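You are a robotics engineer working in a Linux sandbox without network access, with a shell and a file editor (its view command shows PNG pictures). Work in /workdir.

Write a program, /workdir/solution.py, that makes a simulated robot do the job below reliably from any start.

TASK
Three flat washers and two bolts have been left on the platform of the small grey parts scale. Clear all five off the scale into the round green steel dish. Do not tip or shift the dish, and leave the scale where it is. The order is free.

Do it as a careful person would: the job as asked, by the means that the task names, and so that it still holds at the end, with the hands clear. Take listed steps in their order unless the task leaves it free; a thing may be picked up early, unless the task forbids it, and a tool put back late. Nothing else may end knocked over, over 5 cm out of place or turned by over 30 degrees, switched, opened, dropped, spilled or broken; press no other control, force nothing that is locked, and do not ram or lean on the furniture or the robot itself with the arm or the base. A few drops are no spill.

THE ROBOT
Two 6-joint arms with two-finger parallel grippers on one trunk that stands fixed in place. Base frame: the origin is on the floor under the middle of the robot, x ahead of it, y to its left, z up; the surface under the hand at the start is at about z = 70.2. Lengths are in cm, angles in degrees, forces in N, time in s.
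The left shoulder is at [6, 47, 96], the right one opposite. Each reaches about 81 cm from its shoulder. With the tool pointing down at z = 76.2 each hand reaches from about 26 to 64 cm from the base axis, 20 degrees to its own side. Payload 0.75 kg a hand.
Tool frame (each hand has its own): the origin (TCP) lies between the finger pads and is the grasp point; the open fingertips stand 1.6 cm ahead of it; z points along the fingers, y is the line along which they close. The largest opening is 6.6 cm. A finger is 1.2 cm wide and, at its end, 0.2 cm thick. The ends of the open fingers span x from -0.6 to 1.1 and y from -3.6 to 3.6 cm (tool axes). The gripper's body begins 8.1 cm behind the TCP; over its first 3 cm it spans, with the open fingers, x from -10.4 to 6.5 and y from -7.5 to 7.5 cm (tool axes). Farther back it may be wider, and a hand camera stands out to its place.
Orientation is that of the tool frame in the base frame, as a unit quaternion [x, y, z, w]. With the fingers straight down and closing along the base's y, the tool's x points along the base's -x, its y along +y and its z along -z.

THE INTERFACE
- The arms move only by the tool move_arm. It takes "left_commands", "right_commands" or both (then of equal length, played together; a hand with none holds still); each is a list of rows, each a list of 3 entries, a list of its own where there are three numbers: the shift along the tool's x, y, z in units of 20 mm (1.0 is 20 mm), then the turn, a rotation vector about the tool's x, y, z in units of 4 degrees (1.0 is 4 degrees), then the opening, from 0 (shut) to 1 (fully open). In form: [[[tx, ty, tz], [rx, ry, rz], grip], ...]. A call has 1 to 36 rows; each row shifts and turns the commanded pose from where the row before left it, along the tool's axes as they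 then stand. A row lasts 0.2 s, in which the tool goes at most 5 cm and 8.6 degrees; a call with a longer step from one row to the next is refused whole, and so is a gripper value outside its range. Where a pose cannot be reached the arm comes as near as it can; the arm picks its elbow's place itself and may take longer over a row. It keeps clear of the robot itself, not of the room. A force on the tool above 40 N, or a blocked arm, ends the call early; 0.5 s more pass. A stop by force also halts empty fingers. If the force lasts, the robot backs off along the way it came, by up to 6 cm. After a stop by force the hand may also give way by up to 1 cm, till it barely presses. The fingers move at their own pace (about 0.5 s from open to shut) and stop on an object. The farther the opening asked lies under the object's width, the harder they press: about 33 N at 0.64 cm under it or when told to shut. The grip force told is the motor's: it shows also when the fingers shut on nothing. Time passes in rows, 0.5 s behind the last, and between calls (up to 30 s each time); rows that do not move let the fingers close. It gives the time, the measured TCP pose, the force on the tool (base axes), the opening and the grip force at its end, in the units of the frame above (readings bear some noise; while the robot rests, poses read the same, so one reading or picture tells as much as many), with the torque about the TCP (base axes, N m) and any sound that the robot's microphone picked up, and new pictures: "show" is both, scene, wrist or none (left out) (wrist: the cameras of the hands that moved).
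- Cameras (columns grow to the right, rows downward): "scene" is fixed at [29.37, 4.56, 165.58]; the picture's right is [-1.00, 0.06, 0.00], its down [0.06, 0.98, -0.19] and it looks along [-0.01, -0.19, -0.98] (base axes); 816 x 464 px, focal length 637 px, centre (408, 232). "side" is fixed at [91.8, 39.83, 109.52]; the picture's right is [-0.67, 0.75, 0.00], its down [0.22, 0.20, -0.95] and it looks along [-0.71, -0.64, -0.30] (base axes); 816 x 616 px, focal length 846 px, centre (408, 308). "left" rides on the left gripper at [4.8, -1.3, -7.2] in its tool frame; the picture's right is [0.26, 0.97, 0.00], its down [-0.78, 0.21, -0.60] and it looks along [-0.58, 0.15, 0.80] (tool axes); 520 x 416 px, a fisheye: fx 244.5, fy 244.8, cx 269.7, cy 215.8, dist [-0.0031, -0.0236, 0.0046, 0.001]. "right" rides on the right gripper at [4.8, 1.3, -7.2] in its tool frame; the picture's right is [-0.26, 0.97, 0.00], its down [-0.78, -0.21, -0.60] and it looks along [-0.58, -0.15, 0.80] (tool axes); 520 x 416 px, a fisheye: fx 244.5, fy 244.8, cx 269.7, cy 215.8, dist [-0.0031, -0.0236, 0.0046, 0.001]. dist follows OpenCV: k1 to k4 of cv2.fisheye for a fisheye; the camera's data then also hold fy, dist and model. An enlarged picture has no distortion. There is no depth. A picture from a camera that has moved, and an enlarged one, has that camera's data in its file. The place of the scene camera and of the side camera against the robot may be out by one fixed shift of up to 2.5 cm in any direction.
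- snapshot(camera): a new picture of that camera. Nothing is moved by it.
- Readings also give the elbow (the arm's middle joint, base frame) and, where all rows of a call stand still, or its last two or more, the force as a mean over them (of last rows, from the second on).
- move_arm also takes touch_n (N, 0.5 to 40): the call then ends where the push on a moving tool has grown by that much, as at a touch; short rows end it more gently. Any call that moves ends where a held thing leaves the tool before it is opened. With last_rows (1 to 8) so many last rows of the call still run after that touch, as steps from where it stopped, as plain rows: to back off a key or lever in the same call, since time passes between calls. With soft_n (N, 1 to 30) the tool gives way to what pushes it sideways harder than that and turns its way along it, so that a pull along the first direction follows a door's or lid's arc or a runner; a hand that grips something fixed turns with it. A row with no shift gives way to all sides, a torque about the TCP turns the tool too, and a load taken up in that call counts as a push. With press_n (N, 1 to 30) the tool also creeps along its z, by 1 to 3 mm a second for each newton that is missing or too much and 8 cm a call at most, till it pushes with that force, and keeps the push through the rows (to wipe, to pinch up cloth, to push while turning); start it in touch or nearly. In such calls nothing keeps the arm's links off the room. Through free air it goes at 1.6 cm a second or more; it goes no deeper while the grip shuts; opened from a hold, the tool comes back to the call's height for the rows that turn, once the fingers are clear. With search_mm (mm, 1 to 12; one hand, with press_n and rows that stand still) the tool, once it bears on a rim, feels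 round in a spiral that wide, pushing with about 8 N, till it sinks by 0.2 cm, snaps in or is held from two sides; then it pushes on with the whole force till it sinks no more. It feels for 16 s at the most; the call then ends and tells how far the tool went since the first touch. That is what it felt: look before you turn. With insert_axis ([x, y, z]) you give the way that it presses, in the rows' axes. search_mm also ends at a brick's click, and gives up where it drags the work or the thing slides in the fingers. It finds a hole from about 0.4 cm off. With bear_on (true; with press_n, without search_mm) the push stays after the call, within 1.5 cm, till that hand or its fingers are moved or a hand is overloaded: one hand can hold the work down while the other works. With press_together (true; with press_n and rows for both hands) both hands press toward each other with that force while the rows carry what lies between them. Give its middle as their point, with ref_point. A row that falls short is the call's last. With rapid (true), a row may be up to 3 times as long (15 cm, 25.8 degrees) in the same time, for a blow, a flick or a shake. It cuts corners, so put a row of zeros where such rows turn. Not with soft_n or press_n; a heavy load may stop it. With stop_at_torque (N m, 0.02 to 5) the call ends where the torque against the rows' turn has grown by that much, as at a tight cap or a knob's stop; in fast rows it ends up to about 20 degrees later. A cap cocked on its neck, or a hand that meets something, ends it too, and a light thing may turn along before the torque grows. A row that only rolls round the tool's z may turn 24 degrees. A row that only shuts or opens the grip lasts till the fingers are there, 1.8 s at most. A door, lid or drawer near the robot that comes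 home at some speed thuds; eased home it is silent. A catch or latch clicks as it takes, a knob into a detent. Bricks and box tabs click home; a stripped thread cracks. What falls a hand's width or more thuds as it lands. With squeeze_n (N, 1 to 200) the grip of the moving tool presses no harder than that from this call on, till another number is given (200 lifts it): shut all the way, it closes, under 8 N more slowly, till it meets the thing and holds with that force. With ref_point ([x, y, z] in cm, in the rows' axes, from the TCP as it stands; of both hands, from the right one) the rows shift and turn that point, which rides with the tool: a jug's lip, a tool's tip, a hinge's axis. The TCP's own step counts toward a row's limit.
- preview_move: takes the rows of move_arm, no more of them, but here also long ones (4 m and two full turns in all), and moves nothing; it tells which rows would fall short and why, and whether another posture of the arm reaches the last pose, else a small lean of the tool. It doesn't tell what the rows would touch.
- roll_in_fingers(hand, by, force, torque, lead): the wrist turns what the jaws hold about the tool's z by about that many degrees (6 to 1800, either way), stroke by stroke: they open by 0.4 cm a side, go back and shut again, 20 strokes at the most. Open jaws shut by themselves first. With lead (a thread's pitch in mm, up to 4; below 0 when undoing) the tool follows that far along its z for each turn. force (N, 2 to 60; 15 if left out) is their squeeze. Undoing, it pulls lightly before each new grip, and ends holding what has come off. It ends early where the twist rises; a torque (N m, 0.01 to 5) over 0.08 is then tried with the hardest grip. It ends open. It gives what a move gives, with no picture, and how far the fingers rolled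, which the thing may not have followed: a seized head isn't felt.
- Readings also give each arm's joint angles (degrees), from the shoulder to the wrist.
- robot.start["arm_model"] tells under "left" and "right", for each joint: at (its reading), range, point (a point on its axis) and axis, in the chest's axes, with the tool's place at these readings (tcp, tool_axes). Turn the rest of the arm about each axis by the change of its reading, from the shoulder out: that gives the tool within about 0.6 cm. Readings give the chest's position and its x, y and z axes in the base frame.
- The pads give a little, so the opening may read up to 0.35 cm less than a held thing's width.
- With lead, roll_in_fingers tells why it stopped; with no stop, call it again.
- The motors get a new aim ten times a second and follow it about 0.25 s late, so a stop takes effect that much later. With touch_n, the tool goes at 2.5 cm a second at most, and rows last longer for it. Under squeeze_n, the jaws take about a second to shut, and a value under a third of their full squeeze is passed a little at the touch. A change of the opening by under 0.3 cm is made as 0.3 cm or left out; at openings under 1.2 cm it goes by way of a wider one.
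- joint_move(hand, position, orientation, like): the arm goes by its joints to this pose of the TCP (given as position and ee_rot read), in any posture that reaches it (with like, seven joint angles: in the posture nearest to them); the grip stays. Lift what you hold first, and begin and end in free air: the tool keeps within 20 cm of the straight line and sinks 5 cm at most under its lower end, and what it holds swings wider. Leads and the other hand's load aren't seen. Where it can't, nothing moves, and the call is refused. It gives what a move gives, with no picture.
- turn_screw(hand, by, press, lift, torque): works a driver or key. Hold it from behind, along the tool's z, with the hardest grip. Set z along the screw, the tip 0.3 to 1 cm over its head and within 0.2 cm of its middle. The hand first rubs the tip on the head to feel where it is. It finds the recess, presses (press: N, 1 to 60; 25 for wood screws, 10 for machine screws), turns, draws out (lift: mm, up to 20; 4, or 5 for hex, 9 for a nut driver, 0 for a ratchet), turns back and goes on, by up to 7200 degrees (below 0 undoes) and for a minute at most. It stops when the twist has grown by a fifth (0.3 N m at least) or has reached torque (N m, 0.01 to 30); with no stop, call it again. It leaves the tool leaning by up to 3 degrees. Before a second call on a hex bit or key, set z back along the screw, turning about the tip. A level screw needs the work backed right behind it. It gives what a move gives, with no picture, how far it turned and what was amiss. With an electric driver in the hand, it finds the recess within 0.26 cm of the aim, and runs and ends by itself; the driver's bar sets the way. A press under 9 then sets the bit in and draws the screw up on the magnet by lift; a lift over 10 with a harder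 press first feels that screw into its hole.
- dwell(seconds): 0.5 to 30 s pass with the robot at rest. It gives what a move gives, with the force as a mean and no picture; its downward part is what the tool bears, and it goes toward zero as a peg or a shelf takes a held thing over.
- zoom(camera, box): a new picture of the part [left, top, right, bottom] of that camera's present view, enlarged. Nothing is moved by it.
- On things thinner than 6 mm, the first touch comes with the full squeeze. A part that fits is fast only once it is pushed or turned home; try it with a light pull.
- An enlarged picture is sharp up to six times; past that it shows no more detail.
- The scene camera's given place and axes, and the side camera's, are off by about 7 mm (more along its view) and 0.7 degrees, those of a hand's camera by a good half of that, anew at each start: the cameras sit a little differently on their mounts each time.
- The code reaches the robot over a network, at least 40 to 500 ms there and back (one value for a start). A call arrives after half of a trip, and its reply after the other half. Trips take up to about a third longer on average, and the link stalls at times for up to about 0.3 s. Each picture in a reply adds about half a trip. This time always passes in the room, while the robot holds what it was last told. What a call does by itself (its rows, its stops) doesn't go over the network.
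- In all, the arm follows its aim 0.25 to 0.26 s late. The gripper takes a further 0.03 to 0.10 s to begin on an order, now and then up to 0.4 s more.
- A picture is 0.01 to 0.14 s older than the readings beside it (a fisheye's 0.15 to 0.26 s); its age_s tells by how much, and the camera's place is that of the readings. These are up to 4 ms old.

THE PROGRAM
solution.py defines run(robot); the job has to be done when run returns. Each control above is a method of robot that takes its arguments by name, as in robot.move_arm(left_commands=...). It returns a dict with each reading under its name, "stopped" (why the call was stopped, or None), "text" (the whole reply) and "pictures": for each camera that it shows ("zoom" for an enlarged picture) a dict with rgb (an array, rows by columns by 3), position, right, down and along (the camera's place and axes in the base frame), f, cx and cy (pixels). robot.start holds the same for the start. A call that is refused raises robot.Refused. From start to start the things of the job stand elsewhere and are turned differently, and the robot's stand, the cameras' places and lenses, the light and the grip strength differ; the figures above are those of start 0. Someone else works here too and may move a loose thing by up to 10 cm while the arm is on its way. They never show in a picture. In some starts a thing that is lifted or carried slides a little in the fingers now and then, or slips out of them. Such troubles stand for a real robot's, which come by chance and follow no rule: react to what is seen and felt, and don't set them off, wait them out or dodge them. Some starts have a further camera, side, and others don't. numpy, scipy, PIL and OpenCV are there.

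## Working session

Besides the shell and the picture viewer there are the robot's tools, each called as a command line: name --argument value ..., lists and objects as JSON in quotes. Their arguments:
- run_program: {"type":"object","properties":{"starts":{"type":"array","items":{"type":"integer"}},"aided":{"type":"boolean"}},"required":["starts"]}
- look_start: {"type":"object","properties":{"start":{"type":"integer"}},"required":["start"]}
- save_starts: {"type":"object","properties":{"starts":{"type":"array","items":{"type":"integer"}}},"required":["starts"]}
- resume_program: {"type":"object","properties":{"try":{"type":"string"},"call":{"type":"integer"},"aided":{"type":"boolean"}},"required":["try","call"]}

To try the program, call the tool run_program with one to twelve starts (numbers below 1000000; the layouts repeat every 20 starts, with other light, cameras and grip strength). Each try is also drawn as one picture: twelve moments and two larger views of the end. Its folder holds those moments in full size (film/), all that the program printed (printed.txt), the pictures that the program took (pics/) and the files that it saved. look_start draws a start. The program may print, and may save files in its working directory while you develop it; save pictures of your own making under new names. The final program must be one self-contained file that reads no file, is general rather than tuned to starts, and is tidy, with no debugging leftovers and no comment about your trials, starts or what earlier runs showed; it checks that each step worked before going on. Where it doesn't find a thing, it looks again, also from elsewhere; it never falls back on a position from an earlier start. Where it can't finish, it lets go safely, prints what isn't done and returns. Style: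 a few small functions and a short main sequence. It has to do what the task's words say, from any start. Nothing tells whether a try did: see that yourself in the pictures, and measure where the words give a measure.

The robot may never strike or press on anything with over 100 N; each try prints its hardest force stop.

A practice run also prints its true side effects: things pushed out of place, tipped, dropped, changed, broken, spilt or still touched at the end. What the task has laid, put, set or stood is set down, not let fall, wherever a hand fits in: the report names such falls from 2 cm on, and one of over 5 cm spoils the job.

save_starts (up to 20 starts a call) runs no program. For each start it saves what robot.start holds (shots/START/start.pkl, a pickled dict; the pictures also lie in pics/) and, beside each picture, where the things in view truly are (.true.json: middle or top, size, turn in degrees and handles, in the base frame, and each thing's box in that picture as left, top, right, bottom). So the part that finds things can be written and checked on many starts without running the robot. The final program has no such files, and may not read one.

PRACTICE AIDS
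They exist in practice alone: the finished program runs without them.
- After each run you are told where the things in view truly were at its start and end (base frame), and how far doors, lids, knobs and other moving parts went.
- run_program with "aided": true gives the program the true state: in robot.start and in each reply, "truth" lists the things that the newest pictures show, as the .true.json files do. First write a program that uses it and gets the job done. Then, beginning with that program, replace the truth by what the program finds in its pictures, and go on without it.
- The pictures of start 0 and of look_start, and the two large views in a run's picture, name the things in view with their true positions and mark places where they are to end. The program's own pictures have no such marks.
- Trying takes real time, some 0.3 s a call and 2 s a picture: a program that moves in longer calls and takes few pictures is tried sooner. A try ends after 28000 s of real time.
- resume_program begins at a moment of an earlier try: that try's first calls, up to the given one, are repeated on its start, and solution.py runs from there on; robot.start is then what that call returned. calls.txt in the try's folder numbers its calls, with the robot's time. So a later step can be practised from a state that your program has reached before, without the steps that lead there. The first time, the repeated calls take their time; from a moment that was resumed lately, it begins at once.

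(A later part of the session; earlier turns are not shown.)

```bash
cd /workdir/dev; wc -l src/*.py; cat src/10_head.py src/20_view.py src/30_scene.py
```

```text
   21 src/10_head.py
  107 src/20_view.py
   74 src/30_scene.py
   71 src/40_map.py
  120 src/45_parts.py
  242 src/50_hand.py
  128 src/60_place.py
  114 src/70_plan.py
  147 src/80_main.py
 1024 total
"""Clear three washers and two bolts off the parts scale into the green dish.

The scene camera's picture of the bench serves as a map. Hand pictures are matched against its grain, which
tells where a hand truly is. Lengths are in cm, angles in degrees, places in the frame of that map.
"""
import copy
from collections import Counter
from dataclasses import dataclass

import cv2
import numpy as np
from scipy import ndimage, optimize
from scipy.spatial.transform import Rotation

BENCH_Z = 70.2
SCALE_Z, SCALE_HALF, SCALE_CORNER = BENCH_Z + 1.8, np.array([8.4, 10.9]), 2.0
BUTTON = np.array([5.5, -8.6])                    # the tare button, in the scale's own axes
DISH_RADIUS, DISH_FLOOR_Z, DISH_RIM_Z = 6.2, BENCH_Z + 0.4, BENCH_Z + 3.6
UP = np.array([0.0, 0.0, 1.0])


# ---------------------------------------------------------------- pictures

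def unit(angle):
    return np.stack([np.cos(np.radians(angle)), np.sin(np.radians(angle))], -1)


def turned(xy, angle):
    return np.asarray(xy) @ np.array([unit(angle), unit(angle + 90)])


def distance(a, b):
    return np.linalg.norm(a - b, axis=-1)


def angle_between(a, b, period=360):
    return np.abs((a - b + period / 2) % period - period / 2)


def at_height(xy, z):
    xy = np.asarray(xy, float)
    return np.concatenate([xy, np.broadcast_to(z, xy.shape[:-1])[..., None]], -1)


def ring(xy, radius):
    return xy + radius * unit(np.arange(0, 360, 30))


def blur(image, sigma):
    return cv2.GaussianBlur(np.asarray(image, np.float32), (0, 0), sigma)


def correlate(image, kernel):
    return cv2.filter2D(np.asarray(image, np.float32), -1, kernel.astype(np.float32), borderType=cv2.BORDER_CONSTANT)


class Grid:
    """A square of cells on a level plane, res to the cm; rows run along x, columns along y."""

    def __init__(self, centre, half, res):
        steps = np.arange(-round(half * res), round(half * res) + 1) / res
        self.res = res
        self.xy = np.stack(np.meshgrid(centre[0] + steps, centre[1] + steps, indexing="ij"), -1)

    def peak(self, score):
        return self.xy.reshape(-1, 2)[score.argmax()], float(score.max())


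class View:
    """A picture with its camera, pinhole or fisheye."""

    def __init__(self, picture):
        self.rgb = picture["rgb"]
        self.position = np.array(picture["position"], float)
        self.rot = Rotation.from_matrix(np.array([picture["right"], picture["down"], picture["along"]]).T)
        self.focal = np.array([picture["f"], picture.get("fy", picture["f"])])
        self.centre = np.array([picture["cx"], picture["cy"]]) - 0.5
        self.size = np.array(self.rgb.shape[1::-1])
        self.dist = picture.get("dist")

    def placed(self, position, rot):
        view = copy.copy(self)
        view.position, view.rot = position, rot
        return view

    def stretch(self, angle):
        return 1 + sum(k * np.minimum(angle, 1.4) ** (2 * i + 2) for i, k in enumerate(self.dist))

    def project(self, points):
        local = (points - self.position) @ self.rot.as_matrix()
        side, depth = local[..., :2], local[..., 2:]
        if self.dist is None:
            return side / np.maximum(depth, 1e-3) * self.focal + self.centre
        radius = np.linalg.norm(side, axis=-1, keepdims=True) + 1e-9
        angle = np.arctan2(radius, depth)
        return side / radius * angle * self.stretch(angle) * self.focal + self.centre

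    def hit(self, pixels, z):
        """Where the rays of these pixels meet the level plane at height z."""
        side = (pixels - self.centre) / self.focal
        depth = np.ones_like(side[..., :1])
        if self.dist is not None:
            angle = radius = np.linalg.norm(side, axis=-1, keepdims=True) + 1e-9
            for _ in range(8):
                angle = radius / self.stretch(angle)
            side, depth = side / radius * np.sin(angle), np.cos(angle)
        ray = np.concatenate([side, depth], -1) @ self.rot.as_matrix().T
        return self.position[:2] + ray[..., :2] * (z - self.position[2]) / ray[..., 2:]

    def sample(self, xy, z):
        """The colours at an array of places on the level plane at height z; black outside the picture."""
        pixels = self.project(at_height(xy, z)).astype(np.float32)
        return cv2.remap(self.rgb, pixels, None, cv2.INTER_LINEAR).astype(np.float32)

    def box(self, points):
        """The part of the picture that holds these points."""
        pixels = self.project(points)
        low = np.clip(pixels.min(0), 0, self.size - 40)
        high = np.clip(pixels.max(0), low + 40, self.size)
        return [int(v) for v in (*low, *high)]


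def lit(rgb):
    """Which cells show something other than the black robot or the void outside the picture."""
    grey = rgb.mean(-1)
    return grey > 0.42 * np.percentile(grey[grey > 0], 90) if grey.any() else grey > 0


# ---------------------------------------------------------------- the scale and the dish

def plate_distance(local):
    """Signed distance from the edge of the scale's platform, for places in the scale's own axes."""
    over = np.abs(local) - SCALE_HALF + SCALE_CORNER
    return np.linalg.norm(np.maximum(over, 0), axis=-1) + np.minimum(over.max(-1), 0) - SCALE_CORNER


@dataclass
class Scale:
    xy: np.ndarray
    yaw: float

    def distance(self, xy):
        return plate_distance(turned(xy - self.xy, -self.yaw))

    def button(self):
        return self.xy + turned(BUTTON, self.yaw)


def spot_scale(view):
    """The scale, roughly: a plate of its size that is greyer than the bench around it."""
    grid, patch = Grid((45, 0), 45, 2), Grid((0, 0), 16, 2)
    rgb = view.sample(grid.xy, SCALE_Z)
    seen = lit(rgb)
    cool = np.log((rgb[..., 2] + 8) / (rgb[..., 0] + 8))
    cool = np.clip((cool - np.median(cool[seen])) / 0.05 - 1, -1, 1) * seen
    found = []
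    for yaw in range(0, 180, 4):
        beyond = plate_distance(turned(patch.xy, -yaw))
        inside, around = beyond < 0, (beyond > 0.3) & (beyond < 3)
        xy, score = grid.peak(correlate(cool, inside / inside.sum() - around / around.sum()))
        found.append((score, yaw, xy))
    score, yaw, xy = max(found, key=lambda item: item[0])
    note('spot_scale', score)
    return Scale(xy, yaw) if score > 0.7 else None


def fit_scale(view, scale):
    """The scale fitted to its edges, and how much larger it looks than it is."""
    sides = [(normal, along) for normal in (0, 90, 180, 270) for along in np.linspace(-1, 1, 25)]
    normals = unit(np.array([normal for normal, _ in sides]))
    rim = np.array([unit(n) * SCALE_HALF + along * unit(n + 90) * (SCALE_HALF - SCALE_CORNER) for n, along in sides])
    fit = np.array([*scale.xy, scale.yaw, 1.0])
    for reach, tolerance in ((1.2, 0.2), (0.5, 0.05)):
        offsets = np.arange(-reach, reach, 0.03)
        lines = fit[:2] + turned(rim[:, None] * fit[3] + normals[:, None] * offsets[:, None], fit[2])
        rgb = np.log(view.sample(lines, SCALE_Z - 0.1) + 8)
        step = np.linalg.norm(ndimage.gaussian_filter(rgb, (0.7, 2, 0), order=(0, 1, 0)), axis=-1)
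        edge = lines[np.arange(len(lines)), step.argmax(1)]
        fit = optimize.least_squares(lambda x: plate_distance(turned(edge - x[:2], -x[2]) / x[3]), fit,
                                     loss="cauchy", f_scale=tolerance, x_scale=[1, 1, 5, 0.1]).x
    ends = [Scale(fit[:2], fit[2]), Scale(fit[:2], fit[2] + 180)]
    disc = Grid((0, 0), 0.6, 10).xy
    return min(ends, key=lambda end: np.median(view.sample(end.button() + disc, SCALE_Z))), fit[3]


def spot_dish(view):
    """The middle of the dish: a round patch that is green at the height of the bench and of the rim alike."""
    grid = Grid((40, 0), 45, 5)
    green, other = True, False
    for z in (BENCH_Z, DISH_RIM_Z):
        rgb = view.sample(grid.xy, z)
        seen = lit(rgb)
        tint = blur(np.log(rgb + 8) @ [-0.75, 1, -0.25], 0.7)
        here = (tint > np.median(tint[seen]) + 0.1) & rgb.any(-1)
        green, other = green & here, other | (seen & ~here)
    radius = np.linalg.norm(Grid((0, 0), 8, 5).xy, axis=-1) - DISH_RADIUS
    template = -np.sign(radius) * (np.abs(radius) < 1.5)
    xy, score = grid.peak(correlate(1.0 * green - other, template / np.abs(template).sum()))
    note('spot_dish', score, xy)
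    return xy if score > 0.3 else None
```

```bash
cd /workdir/dev; cat src/40_map.py src/45_parts.py src/50_hand.py
```

```text
# ---------------------------------------------------------------- the map of the bench

def grain(view, grid):
    """The bench's fine pattern seen from straight above, and where it is in view."""
    fine = np.mean([view.sample(grid.xy + 0.35 / grid.res * unit(a), BENCH_Z) for a in (45, 135, 225, 315)], 0)
    shade = np.log(fine.mean(-1) + 8)
    return blur(shade, 0.15 * grid.res) - blur(shade, 0.8 * grid.res), lit(fine)


def summit(score):
    """The place of the highest score to a fraction of a cell, or None if it lies on the border."""
    row, col = np.unravel_index(score.argmax(), score.shape)
    if not (0 < row < len(score) - 1 and 0 < col < len(score) - 1):
        return None
    lines = np.array([score[row - 1:row + 2, col], score[row, col - 1:col + 2]])
    return np.array([row, col]) + lines @ [-1, 0, 1] / (lines @ [-2, 4, -2] + 1e-9)


class BenchMap:
    """The bench's grain as the scene camera saw it."""

    PATCH = 12

    def __init__(self, view):
        self.grid = Grid((42, 0), 42, 6)
        self.grain, self.bare = grain(view, self.grid)

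    def leave_out(self, scale, dish):
        self.bare &= scale.distance(self.grid.xy) > 1.2
        self.bare &= distance(self.grid.xy, dish) > DISH_RADIUS + 1.5

    def match(self, view, reach):
        """Patches of the bench: where this view puts them and where the map has them."""
        pattern, seen = grain(view, self.grid)
        steep = distance(self.grid.xy, view.position[:2]) < 2.4 * (view.position[2] - BENCH_Z)
        half, search = self.PATCH, round(reach * self.grid.res)
        usable = ndimage.minimum_filter(seen & steep & self.bare, 2 * half + 3)
        wide, pairs = half + search, []
        for row in range(wide, len(pattern) - wide, half):
            for col in np.arange(wide, len(pattern) - wide, half):
                if not usable[row, col]:
                    continue
                score = cv2.matchTemplate(self.grain[row - wide:row + wide + 1, col - wide:col + wide + 1],
                                          pattern[row - half:row + half + 1, col - half:col + half + 1],
                                          cv2.TM_CCOEFF_NORMED)
                best = summit(score)
                if best is not None and score.max() > 0.45:
                    pairs.append(self.grid.xy[row, col] + [(0, 0), (best - search) / self.grid.res])
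        return np.array(pairs).reshape(-1, 2, 2).swapaxes(0, 1)

    def locate(self, guess, doubt):
        """The view with its camera's true pose, or None; doubt is how far off the guess may be, in cm."""
        def moved(x):
            return guess.placed(guess.position + x[:3], Rotation.from_rotvec(x[3:], degrees=True) * guess.rot)

        fit, spread = np.zeros(6), doubt * np.array([0.5, 0.5, 0.5, 1, 1, 1])
        for reach in (1.5 * doubt + 1, 1.0, 0.6):
            apparent, true = self.match(moved(fit), reach)
            if len(true) < 20:
                note('locate few', reach, len(true))
                return None
            pixels = moved(fit).project(at_height(apparent, BENCH_Z))
            fit[:2] += np.median(true - apparent, 0)
            fit = optimize.least_squares(
                lambda x: np.r_[(moved(x).hit(pixels, BENCH_Z) - true).ravel() * 7 / reach, x / spread],
                fit, loss="cauchy").x
        good = distance(moved(fit).hit(pixels, BENCH_Z), true) < 0.15
        note('locate', len(good), good.sum(), fit)
        return moved(fit) if good.sum() >= 20 and good.mean() > 0.6 else None


# ---------------------------------------------------------------- washers and bolts

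WASHER_RADII, WASHER_HEIGHT = (1.2, 0.65), 0.25
SHANK_RADIUS, SHANK_LENGTH, HEAD_RADIUS, HEAD_LENGTH, BOLT_AXIS_HEIGHT = 0.5, 5.0, 0.92, 0.75, 0.7
WASHER_LEAST, BOLT_LEAST = 0.42, 0.45              # the scores from which a match counts


@dataclass(eq=False)
class Part:
    kind: str
    xy: np.ndarray                                # a washer's middle, or the middle of a bolt's shank
    z: float                                      # of what it lies on
    score: float
    yaw: float = 0.0                              # from a bolt's head to its point

    def discs(self):
        """The part as upright discs: middle, radius and height."""
        if self.kind == "washer":
            return [(self.xy, WASHER_RADII[0], WASHER_HEIGHT)]
        shank = [(self.xy + along * unit(self.yaw), SHANK_RADIUS, 1.3) for along in np.linspace(-2, 2, 6)]
        return shank + [(self.xy - 2.6 * unit(self.yaw), HEAD_RADIUS, 1.8)]

    def outline(self):
        return at_height(np.concatenate([ring(xy, radius)[::3] for xy, radius, _ in self.discs()]), self.z)


def slope(shade, sigma):
    down, across = [ndimage.gaussian_filter(shade, sigma, order=order) for order in ((1, 0), (0, 1))]
    return down + 1j * across


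def edge_field(shade, sigma, floor, strictness=1):
    """Which way sharp edges run, as complex numbers of doubled angle; all well over floor count alike.

    At a strictness of 3 single edges drop out too, and only fine ripples such as a thread are left.
    """
    fine = slope(shade, sigma)
    way = np.exp(1j * np.angle(fine))
    sharp = np.maximum(np.abs(fine) - strictness * np.abs((slope(shade, 3 * sigma) / way).real), 0)
    return way ** 2 * sharp ** 2 / (sharp ** 2 + floor ** 2)


def picture_edges(view, grid, z, sigma, floor, strictness=1):
    grey = view.sample(grid.xy, z).mean(-1)
    usable = ndimage.minimum_filter(grey > 0.25 * np.median(grey[grey > 0] if grey.any() else 1), grid.res // 3)
    return edge_field(np.log(grey + 8), sigma, floor, strictness) * usable


def agreement(field, template):
    """How well the edges around each cell follow the template's, from -1 to 1."""
    return (correlate(field.real, template.real) + correlate(field.imag, template.imag)) / np.abs(template).sum()


def peaks(score, least, apart):
    return list(zip(*np.nonzero((score == ndimage.maximum_filter(score, 2 * apart + 1)) & (score > least))))


def washers_in(view, centre, z, half):
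    grid = Grid(centre, half, 20)
    field = picture_edges(view, grid, z + WASHER_HEIGHT, 1.0, 0.006)
    patch = Grid((0, 0), 1.5, grid.res).xy @ [1, 1j]
    circles = [np.exp(2j * np.angle(patch) - ((np.abs(patch) - radius) / 0.05) ** 2) for radius in WASHER_RADII]
    score = np.minimum(*[agreement(field, circle) for circle in circles])
    return [Part("washer", grid.xy[cell], z, score[cell]) for cell in peaks(score, WASHER_LEAST, grid.res)]


def bolt_edges(yaw, slant, res):
    """The edges of a lying bolt: flank, flank, head and point. Its picture shifts by slant per cm of height."""
    patch = Grid((0, 0), 5, res).xy
    ends = -SHANK_LENGTH / 2 + np.array([SHANK_LENGTH, 0, -HEAD_LENGTH])
    mask = np.zeros(patch.shape[:2], np.uint8)
    for radius, span in ((SHANK_RADIUS, ends[:2]), (HEAD_RADIUS, ends[1:])):
        points = np.array([turned((x, side), yaw) + up * slant for x in span for side, up in ring(0, radius)])
        cells = np.round((points[:, ::-1] * res + len(mask) // 2) * 16).astype(np.int32)
        cv2.fillConvexPoly(mask, cv2.convexHull(cells), 1, shift=4)
    along, across = np.moveaxis(turned(patch, -yaw), -1, 0)
    shank = np.abs(along - 0.3) < 2
    zones = [shank & (across > 0), shank & (across < 0), along < -1.7, along > 2.3]
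    edges = edge_field(mask.astype(float), 1.0, 0.1) * np.array(zones)
    return edges / np.abs(edges).sum((1, 2), keepdims=True)


def thread_ripples(yaw, res):
    """Ripples across a bolt's shank, and none beside it."""
    along, across = np.abs(np.moveaxis(turned(Grid((0, 0), 3.5, res).xy, -yaw), -1, 0))
    shank = np.maximum(1 - (across / 0.3) ** 2, 0) * (along < SHANK_LENGTH / 2)
    beside = (along < 3.2) & (across < 1.1) & ((across > SHANK_RADIUS) | (along > SHANK_LENGTH / 2))
    return np.exp(2j * np.radians(yaw)) * (shank / shank.sum() - beside / beside.sum())


def looks_brown(view, bolt):
    """Whether a match is warmer in colour than what lies beside it, as stains and gouges are and steel isn't."""
    patch = Grid((0, 0), 2.4, 5).xy
    warmth = np.log(view.sample(bolt.xy + turned(patch, bolt.yaw), bolt.z + BOLT_AXIS_HEIGHT) + 8) @ [1, 0, -1]
    across = np.abs(patch[..., 1])
    return np.median(warmth[across < 0.35]) > np.median(warmth[across > 1.1]) + 0.11


def bolts_in(view, centre, z, half, scale):
    grid, height = Grid(centre, half, 10), z + BOLT_AXIS_HEIGHT
    outline = picture_edges(view, Grid(centre, half, 20), height, 1.6, 0.004)[::2, ::2]
    outline *= np.abs(scale.distance(view.hit(view.project(at_height(grid.xy, height)), SCALE_Z)) - 0.1) > 0.4
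    ripples = ndimage.gaussian_filter(picture_edges(view, Grid(centre, half, 40), height, 0.7, 0.01, 3), 2)[::4, ::4]
    slant = (centre - view.position[:2]) / (view.position[2] - height)
    yaws, weights = np.arange(0, 360, 4), np.array([0.25, 0.25, 0.35, 0.15])
    templates = [bolt_edges(yaw, slant, grid.res) for yaw in yaws]
    threads = [agreement(ripples, thread_ripples(yaw, grid.res)) for yaw in yaws[yaws < 180]]
    scores = np.array([agreement(outline, np.tensordot(weights, edges, 1)) for edges in templates])
    scores += 2 * np.maximum(threads * 2, 0)
    padded, bolts = np.pad(outline, 5 * grid.res), []
    for row, col in peaks(scores.max(0), BOLT_LEAST, 12):
        best = scores[:, row, col].argmax()
        around = padded[row:row + 10 * grid.res + 1, col:col + 10 * grid.res + 1]
        left, right = (templates[best][:2] * around.conj()).real.sum((1, 2))
        score = scores[best, row, col] - 0.15 * abs(left - right)
        bolts.append(Part("bolt", grid.xy[row, col], z, score, yaws[best]))
        bolts[-1].thread = (threads * 2)[best][row, col]
    return [bolt for bolt in bolts if bolt.score > BOLT_LEAST and not looks_brown(view, bolt)]


# ---------------------------------------------------------------- the cameras and the hands

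TIP = np.array([0.4, 0.0, 1.6])                   # between the ends of the fingers, in the tool's axes
WRIST = np.array([0.0, 0.0, -20.0])
TIP_HALF_WIDTH, FULL_OPENING, ARM_LENGTH = 0.5, 6.6, 60.6
CARRY_Z = DISH_RIM_Z + 1.1                        # of the lowest point of a carried part
HOVER_Z = SCALE_Z + 20


def posture(heading, lean, roll=0.0):
    """The tool pointing down, its tip swung out by lean along heading and to the side by roll."""
    heading, lean, roll = np.broadcast_arrays(heading, lean, roll)
    return Rotation.from_euler("ZXY", np.stack([heading, roll, 180 - lean], -1), degrees=True)


def fingers(opening):
    """Points on the tapering fingers, from the tip, in the tool's axes."""
    return np.array([(across * (TIP_HALF_WIDTH + 0.35 * up), side * (opening / 2 + out * (0.2 + 0.38 * up)), -up)
                     for up in np.arange(0, 6.5, 0.7) for across in (-1, 0, 1) for side in (-1, 1) for out in (0, 1)])


def finger_corner(view, guess):
    """The inner near corner of a fingertip, in a view that is placed in the tool's axes; None if unclear."""
    grid, patch = Grid(guess, 1.8, 50), Grid((0, 0), 0.7, 50)
    back, out = -patch.xy[..., 0], patch.xy[..., 1] * np.sign(guess[1])
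    finger = (out >= 0) & (back >= 0.38 * np.maximum(out - 0.15, 0))
    shade = np.log(view.sample(grid.xy, 0).mean(-1) + 8)
    score = cv2.matchTemplate(shade - blur(shade, 5), blur(finger, 5) - blur(finger, 1), cv2.TM_CCOEFF_NORMED)
    best = summit(score)
    return None if best is None or score.max() < 0.55 else guess + (best - len(score) // 2) / grid.res


class Camera:
    """Takes pictures and gives them the pose that the camera is known to have."""

    def __init__(self, robot, name):
        self.robot, self.name = robot, name
        self.frame = View(robot.start["pictures"][name])

    def view(self, picture):
        view = View(picture)
        return view.placed(self.frame.position, view.rot)

    def box(self, points):
        return self.frame.box(points)

    def snapshot(self):
        return self.view(self.robot.snapshot(camera=self.name)["pictures"][self.name])

    def zoom(self, points):
        return self.view(self.robot.zoom(camera=self.name, box=self.box(points))["pictures"]["zoom"])


class Hand(Camera):
    """One arm. Its tip and rot are the true pose: the readings, corrected by what its camera saw last."""

    def __init__(self, robot, name):
        super().__init__(robot, name)
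        self.shoulder = np.array(robot.start["chest position"]) + robot.start["arm_model"][name]["point"][1]
        self.shift, self.twist, self.doubt = np.zeros(3), Rotation.identity(), 3.0
        self.take(robot.start)
        self.aim, self.opening, self.parked = (self.read_tip, self.read_rot), FULL_OPENING, False
        self.mount_rot = self.read_rot.inv() * self.frame.rot
        self.mount = self.read_rot.inv().apply(self.frame.position - self.read_tip)
        self.lens = self.mount                    # where the camera truly sits, from the tip

    def take(self, reply):
        self.read_rot = Rotation.from_quat(reply[f"{self.name}_ee_rot"])
        self.read_tip = np.array(reply[f"{self.name}_position"]) + self.read_rot.apply(TIP)
        self.width = reply[f"{self.name}_grip_width"]

    @property
    def tip(self):
        return self.read_tip + self.shift

    @property
    def rot(self):
        return self.twist * self.read_rot

    def view(self, picture):
        view = View(picture)
        read_rot = view.rot * self.mount_rot.inv()
        tip = view.position - read_rot.apply(self.mount) + self.shift
        return view.placed(tip + (self.twist * read_rot).apply(self.lens), self.twist * view.rot)

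    def box(self, points):
        return self.frame.placed(self.tip + self.rot.apply(self.lens), self.rot * self.mount_rot).box(points)

    def find_itself(self, bench):
        """Match a picture against the map and, if that works, correct the pose by it."""
        def tip_of(view):
            return view.position - (view.rot * self.mount_rot.inv()).apply(self.lens)

        if self.lens is self.mount and self.opening > 2:
            self.find_fingertips()
        guess = self.snapshot()
        true = bench.locate(guess, self.doubt)
        keep('self', true or guess)
        if true is not None:
            self.shift = self.shift + tip_of(true) - tip_of(guess)
            self.twist = true.rot * guess.rot.inv() * self.twist
            self.doubt = 1.0
            note('found itself', self.name, self.shift, self.twist.as_rotvec(degrees=True))

    def find_fingertips(self):
        """Measure where the camera sits against the fingertips' near corners, if both are seen."""
        corners = np.array([[TIP_HALF_WIDTH, side * self.width / 2] for side in (-1, 1)])
        around = at_height(np.concatenate([ring(corner, 2.0) for corner in corners]), 0)
        view = self.zoom(self.tip + self.rot.apply(around)).placed(self.mount, self.mount_rot)
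        keep('fingers', view, corners)
        seen = [finger_corner(view, corner) for corner in corners]
        note('fingertips', self.name, seen)
        if seen[0] is not None and seen[1] is not None and abs(seen[1][0] - seen[0][0]) < 0.15:
            shrink = self.width / distance(*seen)
            self.lens = at_height(corners.mean(0), 0) + shrink * (self.mount - at_height(np.mean(seen, 0), 0))
            note('lens', self.lens - self.mount)

    def bearing(self, xy):
        way = xy - self.shoulder[:2]
        return np.degrees(np.arctan2(way[1], way[0]))

    def reaches(self, tip, rot):
        """Whether the arm gets there short of full stretch and of the shoulder's lower stop."""
        wrist = tip - self.shift + (self.twist.inv() * rot).apply(WRIST - TIP) - self.shoulder
        span = np.linalg.norm(wrist, axis=-1)
        upper_arm = np.degrees(np.arccos(np.minimum(span / ARM_LENGTH, 1)) + np.arcsin(wrist[..., 2] / span))
        return (span < ARM_LENGTH - 1.5) & (upper_arm > 12.5)

    def can_take(self, tip, rot):
        rows = self.rows(tip - self.shift, self.twist.inv() * rot, 1)
        note('preview', self.robot.preview_move(**{f"{self.name}_commands": rows})["text"][:170])
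        return "fall short" not in self.robot.preview_move(**{f"{self.name}_commands": rows})["text"]

    def rows(self, tip, rot, count):
        """Rows that take the commanded pose straight to this one."""
        start, start_rot = self.aim
        turn = (start_rot.inv() * rot).as_rotvec(degrees=True)
        share = np.linspace(0, 1, count + 1)[:, None]
        rots = start_rot * Rotation.from_rotvec(share * turn, degrees=True)
        steps = rots[:-1].inv().apply(np.diff(start + share * (tip - start) - rots.apply(TIP), axis=0))
        return [[(step / 2).tolist(), (turn / count / 4).tolist(), self.opening / FULL_OPENING] for step in steps]

    def stream(self, tip, rot, pace, rest):
        """Send the rows to a pose. Gives the last reply, and whether all rows ran in full."""
        turn = np.degrees((self.aim[1].inv() * rot).magnitude())
        rows = self.rows(tip, rot, int(max(distance(tip, self.aim[0]) / pace, turn / min(3 * pace, 7))) + 1)
        rows += [[[0, 0, 0], [0, 0, 0], self.opening / FULL_OPENING]] * rest
        for first in range(0, len(rows), 36):
            reply = self.robot.move_arm(**{f"{self.name}_commands": rows[first:first + 36]})
            self.take(reply)
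            if reply["stopped"] or "out of reach" in reply["text"]:
                note('STOPPED', reply["stopped"], [l for l in reply["text"].split('\n') if 'reach' in l], self.tip, self.width)
                self.aim = self.read_tip, self.read_rot
                return reply, False
        self.aim = tip, rot
        note('play', self.name[0], 'tip', self.tip, 'lag', self.read_tip - tip, 'w', self.width, 'Fz', reply[f"{self.name}_force"][2])
        return reply, True

    def play(self, tip, rot, pace=1.0, rest=1):
        """Command a pose as the readings have it, at pace cm a row. False if it stopped or fell short.

        The friction of a stretched arm can set off a force stop by itself, so a slower second go is allowed.
        """
        self.parked = False
        reply, done = self.stream(tip, rot, pace, rest)
        if not done and "force" in (reply["stopped"] or ""):
            reply, done = self.stream(tip, rot, pace / 2, rest)
        return done

    def go(self, tip, rot, pace=3.0):
        """Head for a true pose; friction leaves the tool up to some 2 cm behind."""
        return self.play(tip - self.shift, self.twist.inv() * rot, pace)

    def nudge(self, tip, rot):
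        """Move the command by as much as the tool still lies from a true pose."""
        turn = self.twist.inv() * rot * self.read_rot.inv()
        return self.play(self.aim[0] + tip - self.tip, turn * self.aim[1])

    def grip(self, opening):
        self.opening = opening
        return self.play(*self.aim, rest=5)

    def touch_down(self, tip, rot):
        """Lower the fingertips onto the surface that this pose lies on. True if they met it there."""
        moving = self.nudge(tip, rot)
        while moving and self.tip[2] > tip[2] - 1:
            height = self.tip[2]
            moving = self.play(self.aim[0] - 0.4 * UP, self.aim[1])
            if moving and height - self.tip[2] < 0.1 and self.tip[2] < tip[2] + 0.7:
                note('touch', self.tip - tip, (self.rot * rot.inv()).as_rotvec(degrees=True))
                self.shift[2] += tip[2] - self.tip[2]
                return self.play(self.aim[0] + 0.3 * UP, self.aim[1])
            moving = moving and self.aim[0][2] > self.read_tip[2] - 1.6
        return False

    def lift(self, load):
        """Raise the load, given as points in the tool's axes, to the carrying height. True once it is there."""
        for _ in range(5):
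            short = CARRY_Z - self.tip[2] - self.rot.apply(load)[:, 2].min()
            if short < 0.45:
                return True
            if not self.play(self.aim[0] + max(short, 0.8) * UP, self.aim[1]):
                break
        return False

    def carry(self, load, xy, rot):
        """Take the load over a place at the carrying height, in short legs that make up for the arm's sag."""
        if not self.lift(load):
            return False
        start, start_rot = self.tip[:2], self.rot
        turn = (start_rot.inv() * rot).as_rotvec(degrees=True)
        legs = int(max(distance(xy, start) / 3.5, np.linalg.norm(turn) / 12)) + 1
        for leg in range(1, legs + 1):
            now = start_rot * Rotation.from_rotvec(min(1.3 * leg / legs, 1) * turn, degrees=True)
            sag = self.aim[0][2] - self.read_tip[2]
            if leg == 1 and sag > 1.5:
                sag -= 0.7                        # part of the lag from lifting goes as the arm sets off
            z = CARRY_Z + sag - now.apply(load)[:, 2].min()
            if not (self.go(at_height(start + leg / legs * (xy - start), z), now, 1.5) and self.lift(load)):
                return False
            note('   low point', (self.tip + self.rot.apply(load))[:, 2].min(), held())
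        return True

    def rise(self):
        """Go straight up, clear of the scale and the dish."""
        if self.tip[2] < DISH_RIM_Z + 5:
            self.go(at_height(self.tip[:2], DISH_RIM_Z + 9), self.rot, 2.0)

    def withdraw(self):
        """Go up and back towards the shoulder, clear of everything on the bench."""
        self.rise()
        if self.tip[2] < HOVER_Z - 3:
            self.go(at_height(self.tip[:2] - 8 * unit(self.bearing(self.tip[:2])), HOVER_Z + 2), self.rot)

    def park(self):
        """Get out of the scene camera's way."""
        if not self.parked:
            self.withdraw()
            self.opening = FULL_OPENING
            self.parked = self.go(self.shoulder + [25, 0, 3], posture(0, 0))
```

```bash
cd /workdir/dev; cat src/60_place.py src/70_plan.py src/80_main.py; cat build.py
```

```text
# ---------------------------------------------------------------- the workplace

WANTED = {"washer": 3, "bolt": 2}
BENCH_MIDDLE = np.array([40.0, 0.0])


class Workplace:
    """The hands, and what has been seen of the bench so far."""

    def __init__(self, robot):
        self.scene, self.hands = Camera(robot, "scene"), [Hand(robot, "left"), Hand(robot, "right")]
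        self.scale = self.dish = None
        self.in_dish, self.delivered, self.tries = [], Counter(), []
        self.park_hands()
        size = self.find_scale(self.scene)
        if size is not None:
            position = self.scene.frame.position
            position[2] = SCALE_Z + (position[2] - SCALE_Z) / size
        self.bench = BenchMap(self.scene.snapshot())

    def park_hands(self, but=None):
        for hand in self.hands:
            if hand is not but:
                hand.park()

    def nearest_hands(self, xy):
        return sorted(self.hands, key=lambda hand: distance(hand.shoulder[:2], xy))

    def hover(self, hand, xy, z):
        """Bring a hand high over a place, with its camera looking down on it."""
        self.park_hands(but=hand)
        hand.withdraw()
        rots = posture(hand.bearing(xy), np.arange(15, 46))
        axes = rots.apply(UP)
        tips = at_height(xy, z) + axes * (HOVER_Z - z) / axes[:, 2:]
        least_lean = hand.reaches(tips, rots).argmax()
        hand.opening = 5.0
        hand.go(tips[least_lean], rots[least_lean])
        hand.find_itself(self.bench)

    def eyes(self, xy, z):
        """One camera after the other, each with a clear view of this place."""
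        self.park_hands()
        yield self.scene
        for hand in self.nearest_hands(xy):
            self.hover(hand, xy, z)
            yield hand

    def find_scale(self, camera):
        """Note where the scale stands. Gives how much larger it looks than it is, or None if it isn't seen."""
        scale = spot_scale(camera.snapshot())
        if scale is not None:
            scale, size = fit_scale(camera.zoom(at_height(ring(scale.xy, 15), SCALE_Z)), scale)
            note('scale', scale, size)
            if abs(size - 1) < 0.08:
                self.scale = scale
                return size
        return None

    def find_dish(self, camera):
        dish = spot_dish(camera.snapshot())
        if dish is not None:
            self.dish = dish
        return dish is not None

    def find_scale_and_dish(self):
        found = (any(self.find_scale(camera) for camera in self.eyes(BENCH_MIDDLE, SCALE_Z))
                 and any(self.find_dish(camera) for camera in self.eyes(BENCH_MIDDLE, BENCH_Z)))
        if found:
            self.bench.leave_out(self.scale, self.dish)
        return found

    def floor_at(self, xy):
        if distance(xy, self.dish) < DISH_RADIUS:
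            return DISH_FLOOR_Z
        return SCALE_Z if self.scale.distance(xy) < 0 else BENCH_Z

    def parts_seen(self, camera, xy, z, half):
        """The parts that lie around a place, at its height."""
        view = camera.zoom(at_height(ring(xy, half), z))
        parts = washers_in(view, xy, z, half) + bolts_in(view, xy, z, half, self.scale)
        keep('parts', view, xy, z, half, (self.scale.xy, self.scale.yaw), [part.__dict__ for part in parts], truth(self))
        note('seen by', camera.name, told(self, parts))
        return [part for part in parts if self.floor_at(part.xy) == z]

    def look_into_dish(self, camera):
        seen = self.parts_seen(camera, self.dish, DISH_FLOOR_Z, DISH_RADIUS + 1)
        self.in_dish += seen
        self.delivered |= Counter(part.kind for part in seen if part.score > 0.55)
        note('DELIVERED', dict(self.delivered))

    def missing(self):
        return Counter(WANTED) - self.delivered

    def search(self):
        """What one look after the other shows of parts outside the dish: on the scale, then on the bench."""
        for camera in self.eyes(self.scale.xy, SCALE_Z):
            yield self.parts_seen(camera, self.scale.xy, SCALE_Z, 14)
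            if camera is not self.scene and not self.missing():
                return
        for camera in self.eyes(self.dish, DISH_FLOOR_Z):
            self.look_into_dish(camera)
            if not self.missing():
                return
        spots = [(self.dish + self.scale.xy) / 2, self.dish, *ring(self.scale.xy, 13)[::2]]
        self.park_hands()
        for spot in spots:
            yield self.strays(self.scene, spot)
        for spot in spots:
            hand = self.nearest_hands(spot)[0]
            self.hover(hand, spot, BENCH_Z)
            yield self.strays(hand, spot)

    def strays(self, camera, xy):
        return [part for part in self.parts_seen(camera, xy, BENCH_Z, 13) if part.kind in self.missing()]

    def tries_at(self, part):
        return [plan for xy, plan in self.tries if distance(xy, part.xy) < 1.5]

    def relief(self, xy, floor, parts, skirt):
        """The height of what stands at these places, with a sloping skirt around everything."""
        things = [(np.abs(distance(xy, self.dish) - DISH_RADIUS + 0.15) - 0.4, DISH_RIM_Z + 0.3),
                  (self.scale.distance(xy), SCALE_Z), (distance(xy, self.scale.button()) - 1, SCALE_Z + 0.4)]
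        things += [(distance(xy, middle) - radius, part.z + height)
                   for part in parts for middle, radius, height in part.discs()]
        return floor + np.max([np.clip(1 - gap / skirt, 0, 1) * max(top - floor, 0) for gap, top in things], 0)


# ---------------------------------------------------------------- choosing poses

OPENINGS = {"washer": 3.6, "bolt": 2.5}
HELD_WIDTHS = {"washer": 2.35, "bolt": 0.9}
RELEASE_GAP = 0.8
GRIPPER_BODY = np.array([(x, side * y, -10) for x, y in ((-10.8, 3), (-3, 7.5), (2.5, 7.5), (6, 2)) for side in (-1, 1)])
ROBOT_FRONT_X = 19.0                              # the gripper's body keeps ahead of this, in the base frame


@dataclass
class Plan:
    hand: Hand
    tip: np.ndarray
    rot: Rotation
    cost: float


def all_postures(*choices):
    """Every combination of headings, leans, rolls and further choices, followed by their postures."""
    columns = [column.ravel() for column in np.meshgrid(*choices)]
    return *columns, posture(*columns[:3])


def swept(rots, points):
    """Points of the tool as seen from its tip in base axes, for each of many postures."""
    return np.swapaxes(rots.as_matrix() @ points.T, -1, -2)


def lowest_tip(place, xy, offsets, floor, parts, skirt):
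    """How far down the tip can come at xy before one of these points meets something."""
    return (place.relief(xy[:, None] + offsets[..., :2], floor, parts, skirt) - offsets[..., 2]).max(-1)


def cheapest(hand, tips, rots, cost):
    """The cheapest of these poses that the arm can take, or None."""
    rear = (tips - hand.shift)[:, 0] + swept(rots, GRIPPER_BODY)[..., 0].min(-1)
    cost = np.where(hand.reaches(tips, rots), cost + 30 * np.maximum(ROBOT_FRONT_X - rear, 0), np.inf)
    for _ in range(8):
        best = cost.argmin()
        if np.isinf(cost[best]):
            break
        if hand.can_take(tips[best], rots[best]):
            note('plan', hand.name, tips[best], angles(rots[best]), cost[best], 'near', rear[best])
            return Plan(hand, tips[best], rots[best], cost[best])
        cost[(rots * rots[best].inv()).magnitude() < np.radians(10)] = np.inf
    return None


def washer_seat(rot):
    """The slope of the fingers' ends, and how far from their lower corner a washer's middle belongs."""
    rise = -rot.apply([1, 0, 0])[..., 2]
    return rise, np.minimum(TIP_HALF_WIDTH, 0.07 / np.maximum(np.abs(rise), 1e-3))


def grasp_tip(part, rot):
    """Where the tip has to be for the open fingers to stand on either side of the part."""
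    z = part.z - swept(rot, fingers(OPENINGS[part.kind]))[..., 2].min(-1)
    rise, seat = washer_seat(rot)
    ahead = np.sign(rise) * (TIP_HALF_WIDTH - seat) * (part.kind == "washer")
    return at_height(part.xy - ahead[..., None] * rot.apply([1, 0, 0])[..., :2], z)


def plan_grasp(place, hand, part, others):
    """The most upright grasp that is in reach, clear of everything and unlike those that failed."""
    bearing, leans = hand.bearing(part.xy), np.arange(-20, 42, 2)
    if part.kind == "washer":
        heading, lean, roll, aside, rots = all_postures(bearing + np.arange(-100, 101, 10), leans, [0], [0])
        cost = np.zeros(len(rots))
    else:
        headings = part.yaw + np.array([-10, 0, 10, 170, 180, 190])
        heading, lean, roll, aside, rots = all_postures(headings, leans, np.arange(-24, 25, 6), [-0.5, 0, 0.5])
        cost = 1.5 * angle_between(heading, part.yaw, 180) + 1.5 * np.abs(roll) + 40 * np.abs(aside)
    cost = cost + np.abs(lean) + 0.1 * angle_between(heading, bearing)
    cost[angle_between(heading, bearing) > 110] = np.inf
    for tried in place.tries_at(part):
        if tried and tried.hand is hand:
            cost += 20 * ((rots * tried.rot.inv()).magnitude() < np.radians(25))
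    tips = grasp_tip(part, rots) + at_height(aside[:, None] * unit(heading + 90), 0)
    offsets = swept(rots, fingers(OPENINGS[part.kind]))
    cost += 45 * np.sqrt(np.abs(lowest_tip(place, tips[:, :2], offsets, part.z, others, 1.0) - tips[:, 2]))
    cost[lowest_tip(place, tips[:, :2], offsets, part.z, [], 0.2) > tips[:, 2] + 0.1] = np.inf
    return cheapest(hand, tips, rots, cost)


def load_of(part, tip, rot):
    """The part's outline in the tool's axes, once jaws at this pose have closed and centred it."""
    load = rot.inv().apply(part.outline() - tip)
    return load - [0, load[:, 1].mean(), 0]


def plan_release(place, hand, part, load, rot):
    """A pose near rot that sets the load down about level on a free part of the dish's floor, clear of its wall."""
    heading, lean, roll, rots = all_postures(hand.bearing(place.dish) + np.arange(-75, 76, 15),
                                             np.arange(-16, 41, 8), np.arange(-24, 25, 8))
    offsets = swept(rots, np.concatenate([load, fingers(HELD_WIDTHS[part.kind] + RELEASE_GAP)]))
    hang = -offsets[..., 2].min(-1)
    below_rim = offsets[..., 2] + hang[:, None] < DISH_RIM_Z - DISH_FLOOR_Z + 0.5
    awkward = 25 * hang + 0.3 * np.hypot(lean, roll) + 0.1 * np.degrees((rots * rot.inv()).magnitude())
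    tips, costs = [], []
    for spot in np.concatenate([[(0, 0)], ring(0, 1.0)[::2], ring(0, 1.8)]):
        xy = np.tile(place.dish + spot, (len(rots), 1))
        z = lowest_tip(place, xy, offsets, DISH_FLOOR_Z, place.in_dish, 0.5)
        to_wall = DISH_RADIUS - (np.linalg.norm(spot + offsets[..., :2], axis=-1) * below_rim).max(-1)
        tips.append(at_height(xy, z + 0.6))
        costs.append(awkward + 40 * (z - DISH_FLOOR_Z - hang) + 100 * np.maximum(1.6 - to_wall, 0) - np.hypot(*spot))
    return cheapest(hand, np.concatenate(tips), Rotation.concatenate([rots] * len(tips)), np.concatenate(costs))


def effort(place, part, grasp):
    """What a grasp costs together with the release that follows from it."""
    release = plan_release(place, grasp.hand, part, load_of(part, grasp.tip, grasp.rot), grasp.rot)
    return grasp.cost + release.cost / 2 if release else np.inf


# ---------------------------------------------------------------- the job

def next_part(place):
    """The part to fetch next, washers first, and the others in sight; None when no look shows one."""
    for parts in place.search():
        fresh = [part for part in parts if len(place.tries_at(part)) < 4]
        if fresh:
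            part = min(fresh, key=lambda part: (len(place.tries_at(part)), part.kind == "bolt", -part.score))
            return part, [other for other in parts if other is not part]
    return None, []


def look_again(place, hand, part, half=5.0):
    """The part as the hand sees it now, or None if it isn't there, and its neighbours."""
    seen = place.parts_seen(hand, part.xy, part.z, half)
    same = [other for other in seen if other.kind == part.kind and distance(other.xy, part.xy) < 1.5
            and angle_between(other.yaw, part.yaw, 180) < 15]
    found = max(same, key=lambda other: other.score, default=None)
    return found, [other for other in seen if other is not found]


def check_washer(place, hand, part):
    """A last look from close by: the washer, as it was if the fingers hide it, or None if it has moved."""
    if part.kind != "washer":
        return part
    found, others = look_again(place, hand, part, 3.0)
    return found if found or others else part


def close_in(place, hand, part, rot, aside):
    """Stand the open fingers on either side of the part, looking on the way. Gives the part, or None."""
    hand.opening = OPENINGS[part.kind]
    if not hand.go(grasp_tip(part, rot) + aside + 8 * UP, rot):
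        return None
    hand.find_itself(place.bench)
    part = look_again(place, hand, part)[0] or part
    if not hand.go(grasp_tip(part, rot) + aside + 3.5 * UP, rot):
        return None
    part = look_again(place, hand, part)[0]
    if part is None or not hand.nudge(grasp_tip(part, rot) + aside + UP, rot):
        return None
    part = check_washer(place, hand, part)
    if part is None or not hand.touch_down(grasp_tip(part, rot) + aside, rot):
        return None
    return check_washer(place, hand, part)


def well_seated(hand, part):
    """Whether the fingers, as they stand, would close on the part's middle."""
    along, across, _ = np.abs(hand.rot.inv().apply(grasp_tip(part, hand.rot) - hand.tip))
    note('SEAT', hand.rot.inv().apply(grasp_tip(part, hand.rot) - hand.tip), washer_seat(hand.rot)[1])
    return part.kind == "bolt" or (along < 0.05 + 0.55 * washer_seat(hand.rot)[1] and across < 0.45)


def holds(hand, part):
    return hand.opening == 0 and abs(hand.width - HELD_WIDTHS[part.kind]) < 0.35


def choose_grasp(place, part, others):
    """The better hand's plan, made anew after a look from above, and the part as seen then."""
    plans = [plan for hand in place.hands if (plan := plan_grasp(place, hand, part, others))]
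    if not plans:
        return None, part
    hand = min(plans, key=lambda plan: effort(place, part, plan)).hand
    place.hover(hand, part.xy, part.z)
    seen, neighbours = look_again(place, hand, part, 9.0)
    return plan_grasp(place, hand, seen or part, others + neighbours), seen or part


def grasp(place, part, others):
    """Close a hand on the part. Gives the hand and the part as it was last seen, or None if that failed."""
    note('==== GRASP', told(place, [part]))
    plan, part = choose_grasp(place, part, others)
    place.tries.append((part.xy, plan))
    if plan is None:
        return None
    hand, aside = plan.hand, plan.tip - grasp_tip(part, plan.rot)
    for _ in range(3):
        part = close_in(place, hand, part, plan.rot, aside)
        if part is None:
            break
        if well_seated(hand, part):
            if hand.grip(0) and holds(hand, part):
                return hand, part
            hand.grip(OPENINGS[part.kind])
            break
    return None


def release(hand, tip, rot):
    """Lower the load to this pose, let go and rise. True if the hand got there still holding it."""
    arrived = hand.go(tip + 1.0 * UP, rot, 1.0) and hand.nudge(tip, rot) and hand.width > 0.5
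    note('RELEASE', hand.tip - tip, held())
    hand.grip(max(hand.width + RELEASE_GAP, 1.5))
    hand.rise()
    hand.grip(FULL_OPENING)
    return arrived


def over_dish(place, hand, part, load):
    """Carry the load over the dish and see that the dish is there. Gives the pose for the release, or None."""
    for _ in range(3):
        plan, expected = plan_release(place, hand, part, load, hand.rot), place.dish
        if plan is None or not hand.carry(load, plan.tip[:2], plan.rot) or not holds(hand, part):
            break
        hand.find_itself(place.bench)
        if place.find_dish(hand):
            if distance(place.dish, expected) < 1:
                return plan.tip + at_height(place.dish - expected, 0), plan.rot
        elif not place.find_dish(place.scene):
            break
    return None


def deliver(place, hand, part):
    """Take the held part into the dish; if that can't be done, put it back where it lay."""
    tip, rot = hand.tip, hand.rot
    load = load_of(part, tip, rot)
    pose = over_dish(place, hand, part, load)
    if pose:
        arrived = release(hand, *pose)
        if arrived and place.find_dish(hand) and place.floor_at(pose[0][:2]) == DISH_FLOOR_Z:
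            place.delivered[part.kind] += 1
        place.look_into_dish(hand)
    elif holds(hand, part):
        hand.carry(load, tip[:2], rot)
        release(hand, tip + 0.3 * UP, rot)
    else:
        place.park_hands()
        place.look_into_dish(place.scene)


def run(robot):
    place = Workplace(robot)
    for _ in range(24):
        if not place.find_scale_and_dish():
            print("The scale or the dish could not be found.")
            break
        part, others = next_part(place)
        if part is None:
            break
        held_part = grasp(place, part, others)
        if held_part:
            deliver(place, *held_part)
    place.park_hands()
    for kind, count in place.missing().items():
        print(f"Not done: {count} of the {WANTED[kind]} {kind}s not seen in the dish.")
import sys,glob,re,ast
src=''.join(open(f).read() for f in sorted(glob.glob('/workdir/dev/src/*.py')))
if sys.argv[1]=='dev':
    out=src+open('/workdir/dev/rec.py').read()
else:
    lines=src.split('\n'); drop=set()
    for node in ast.walk(ast.parse(src)):
        if isinstance(node,ast.Expr) and isinstance(node.value,ast.Call) and getattr(node.value.func,'id','') in('note','keep'):
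            drop|=set(range(node.lineno-1,node.end_lineno))
    out='\n'.join(l for i,l in enumerate(lines) if i not in drop and '.thread =' not in l).rstrip()+'\n'
    assert not re.search(r'\b(note|keep|told|truth|held)\(',out)
compile(out,'solution.py','exec')
open(sys.argv[2] if len(sys.argv)>2 else '/workdir/solution.py','w').write(out); print(len(out.split('\n')),'lines')
```

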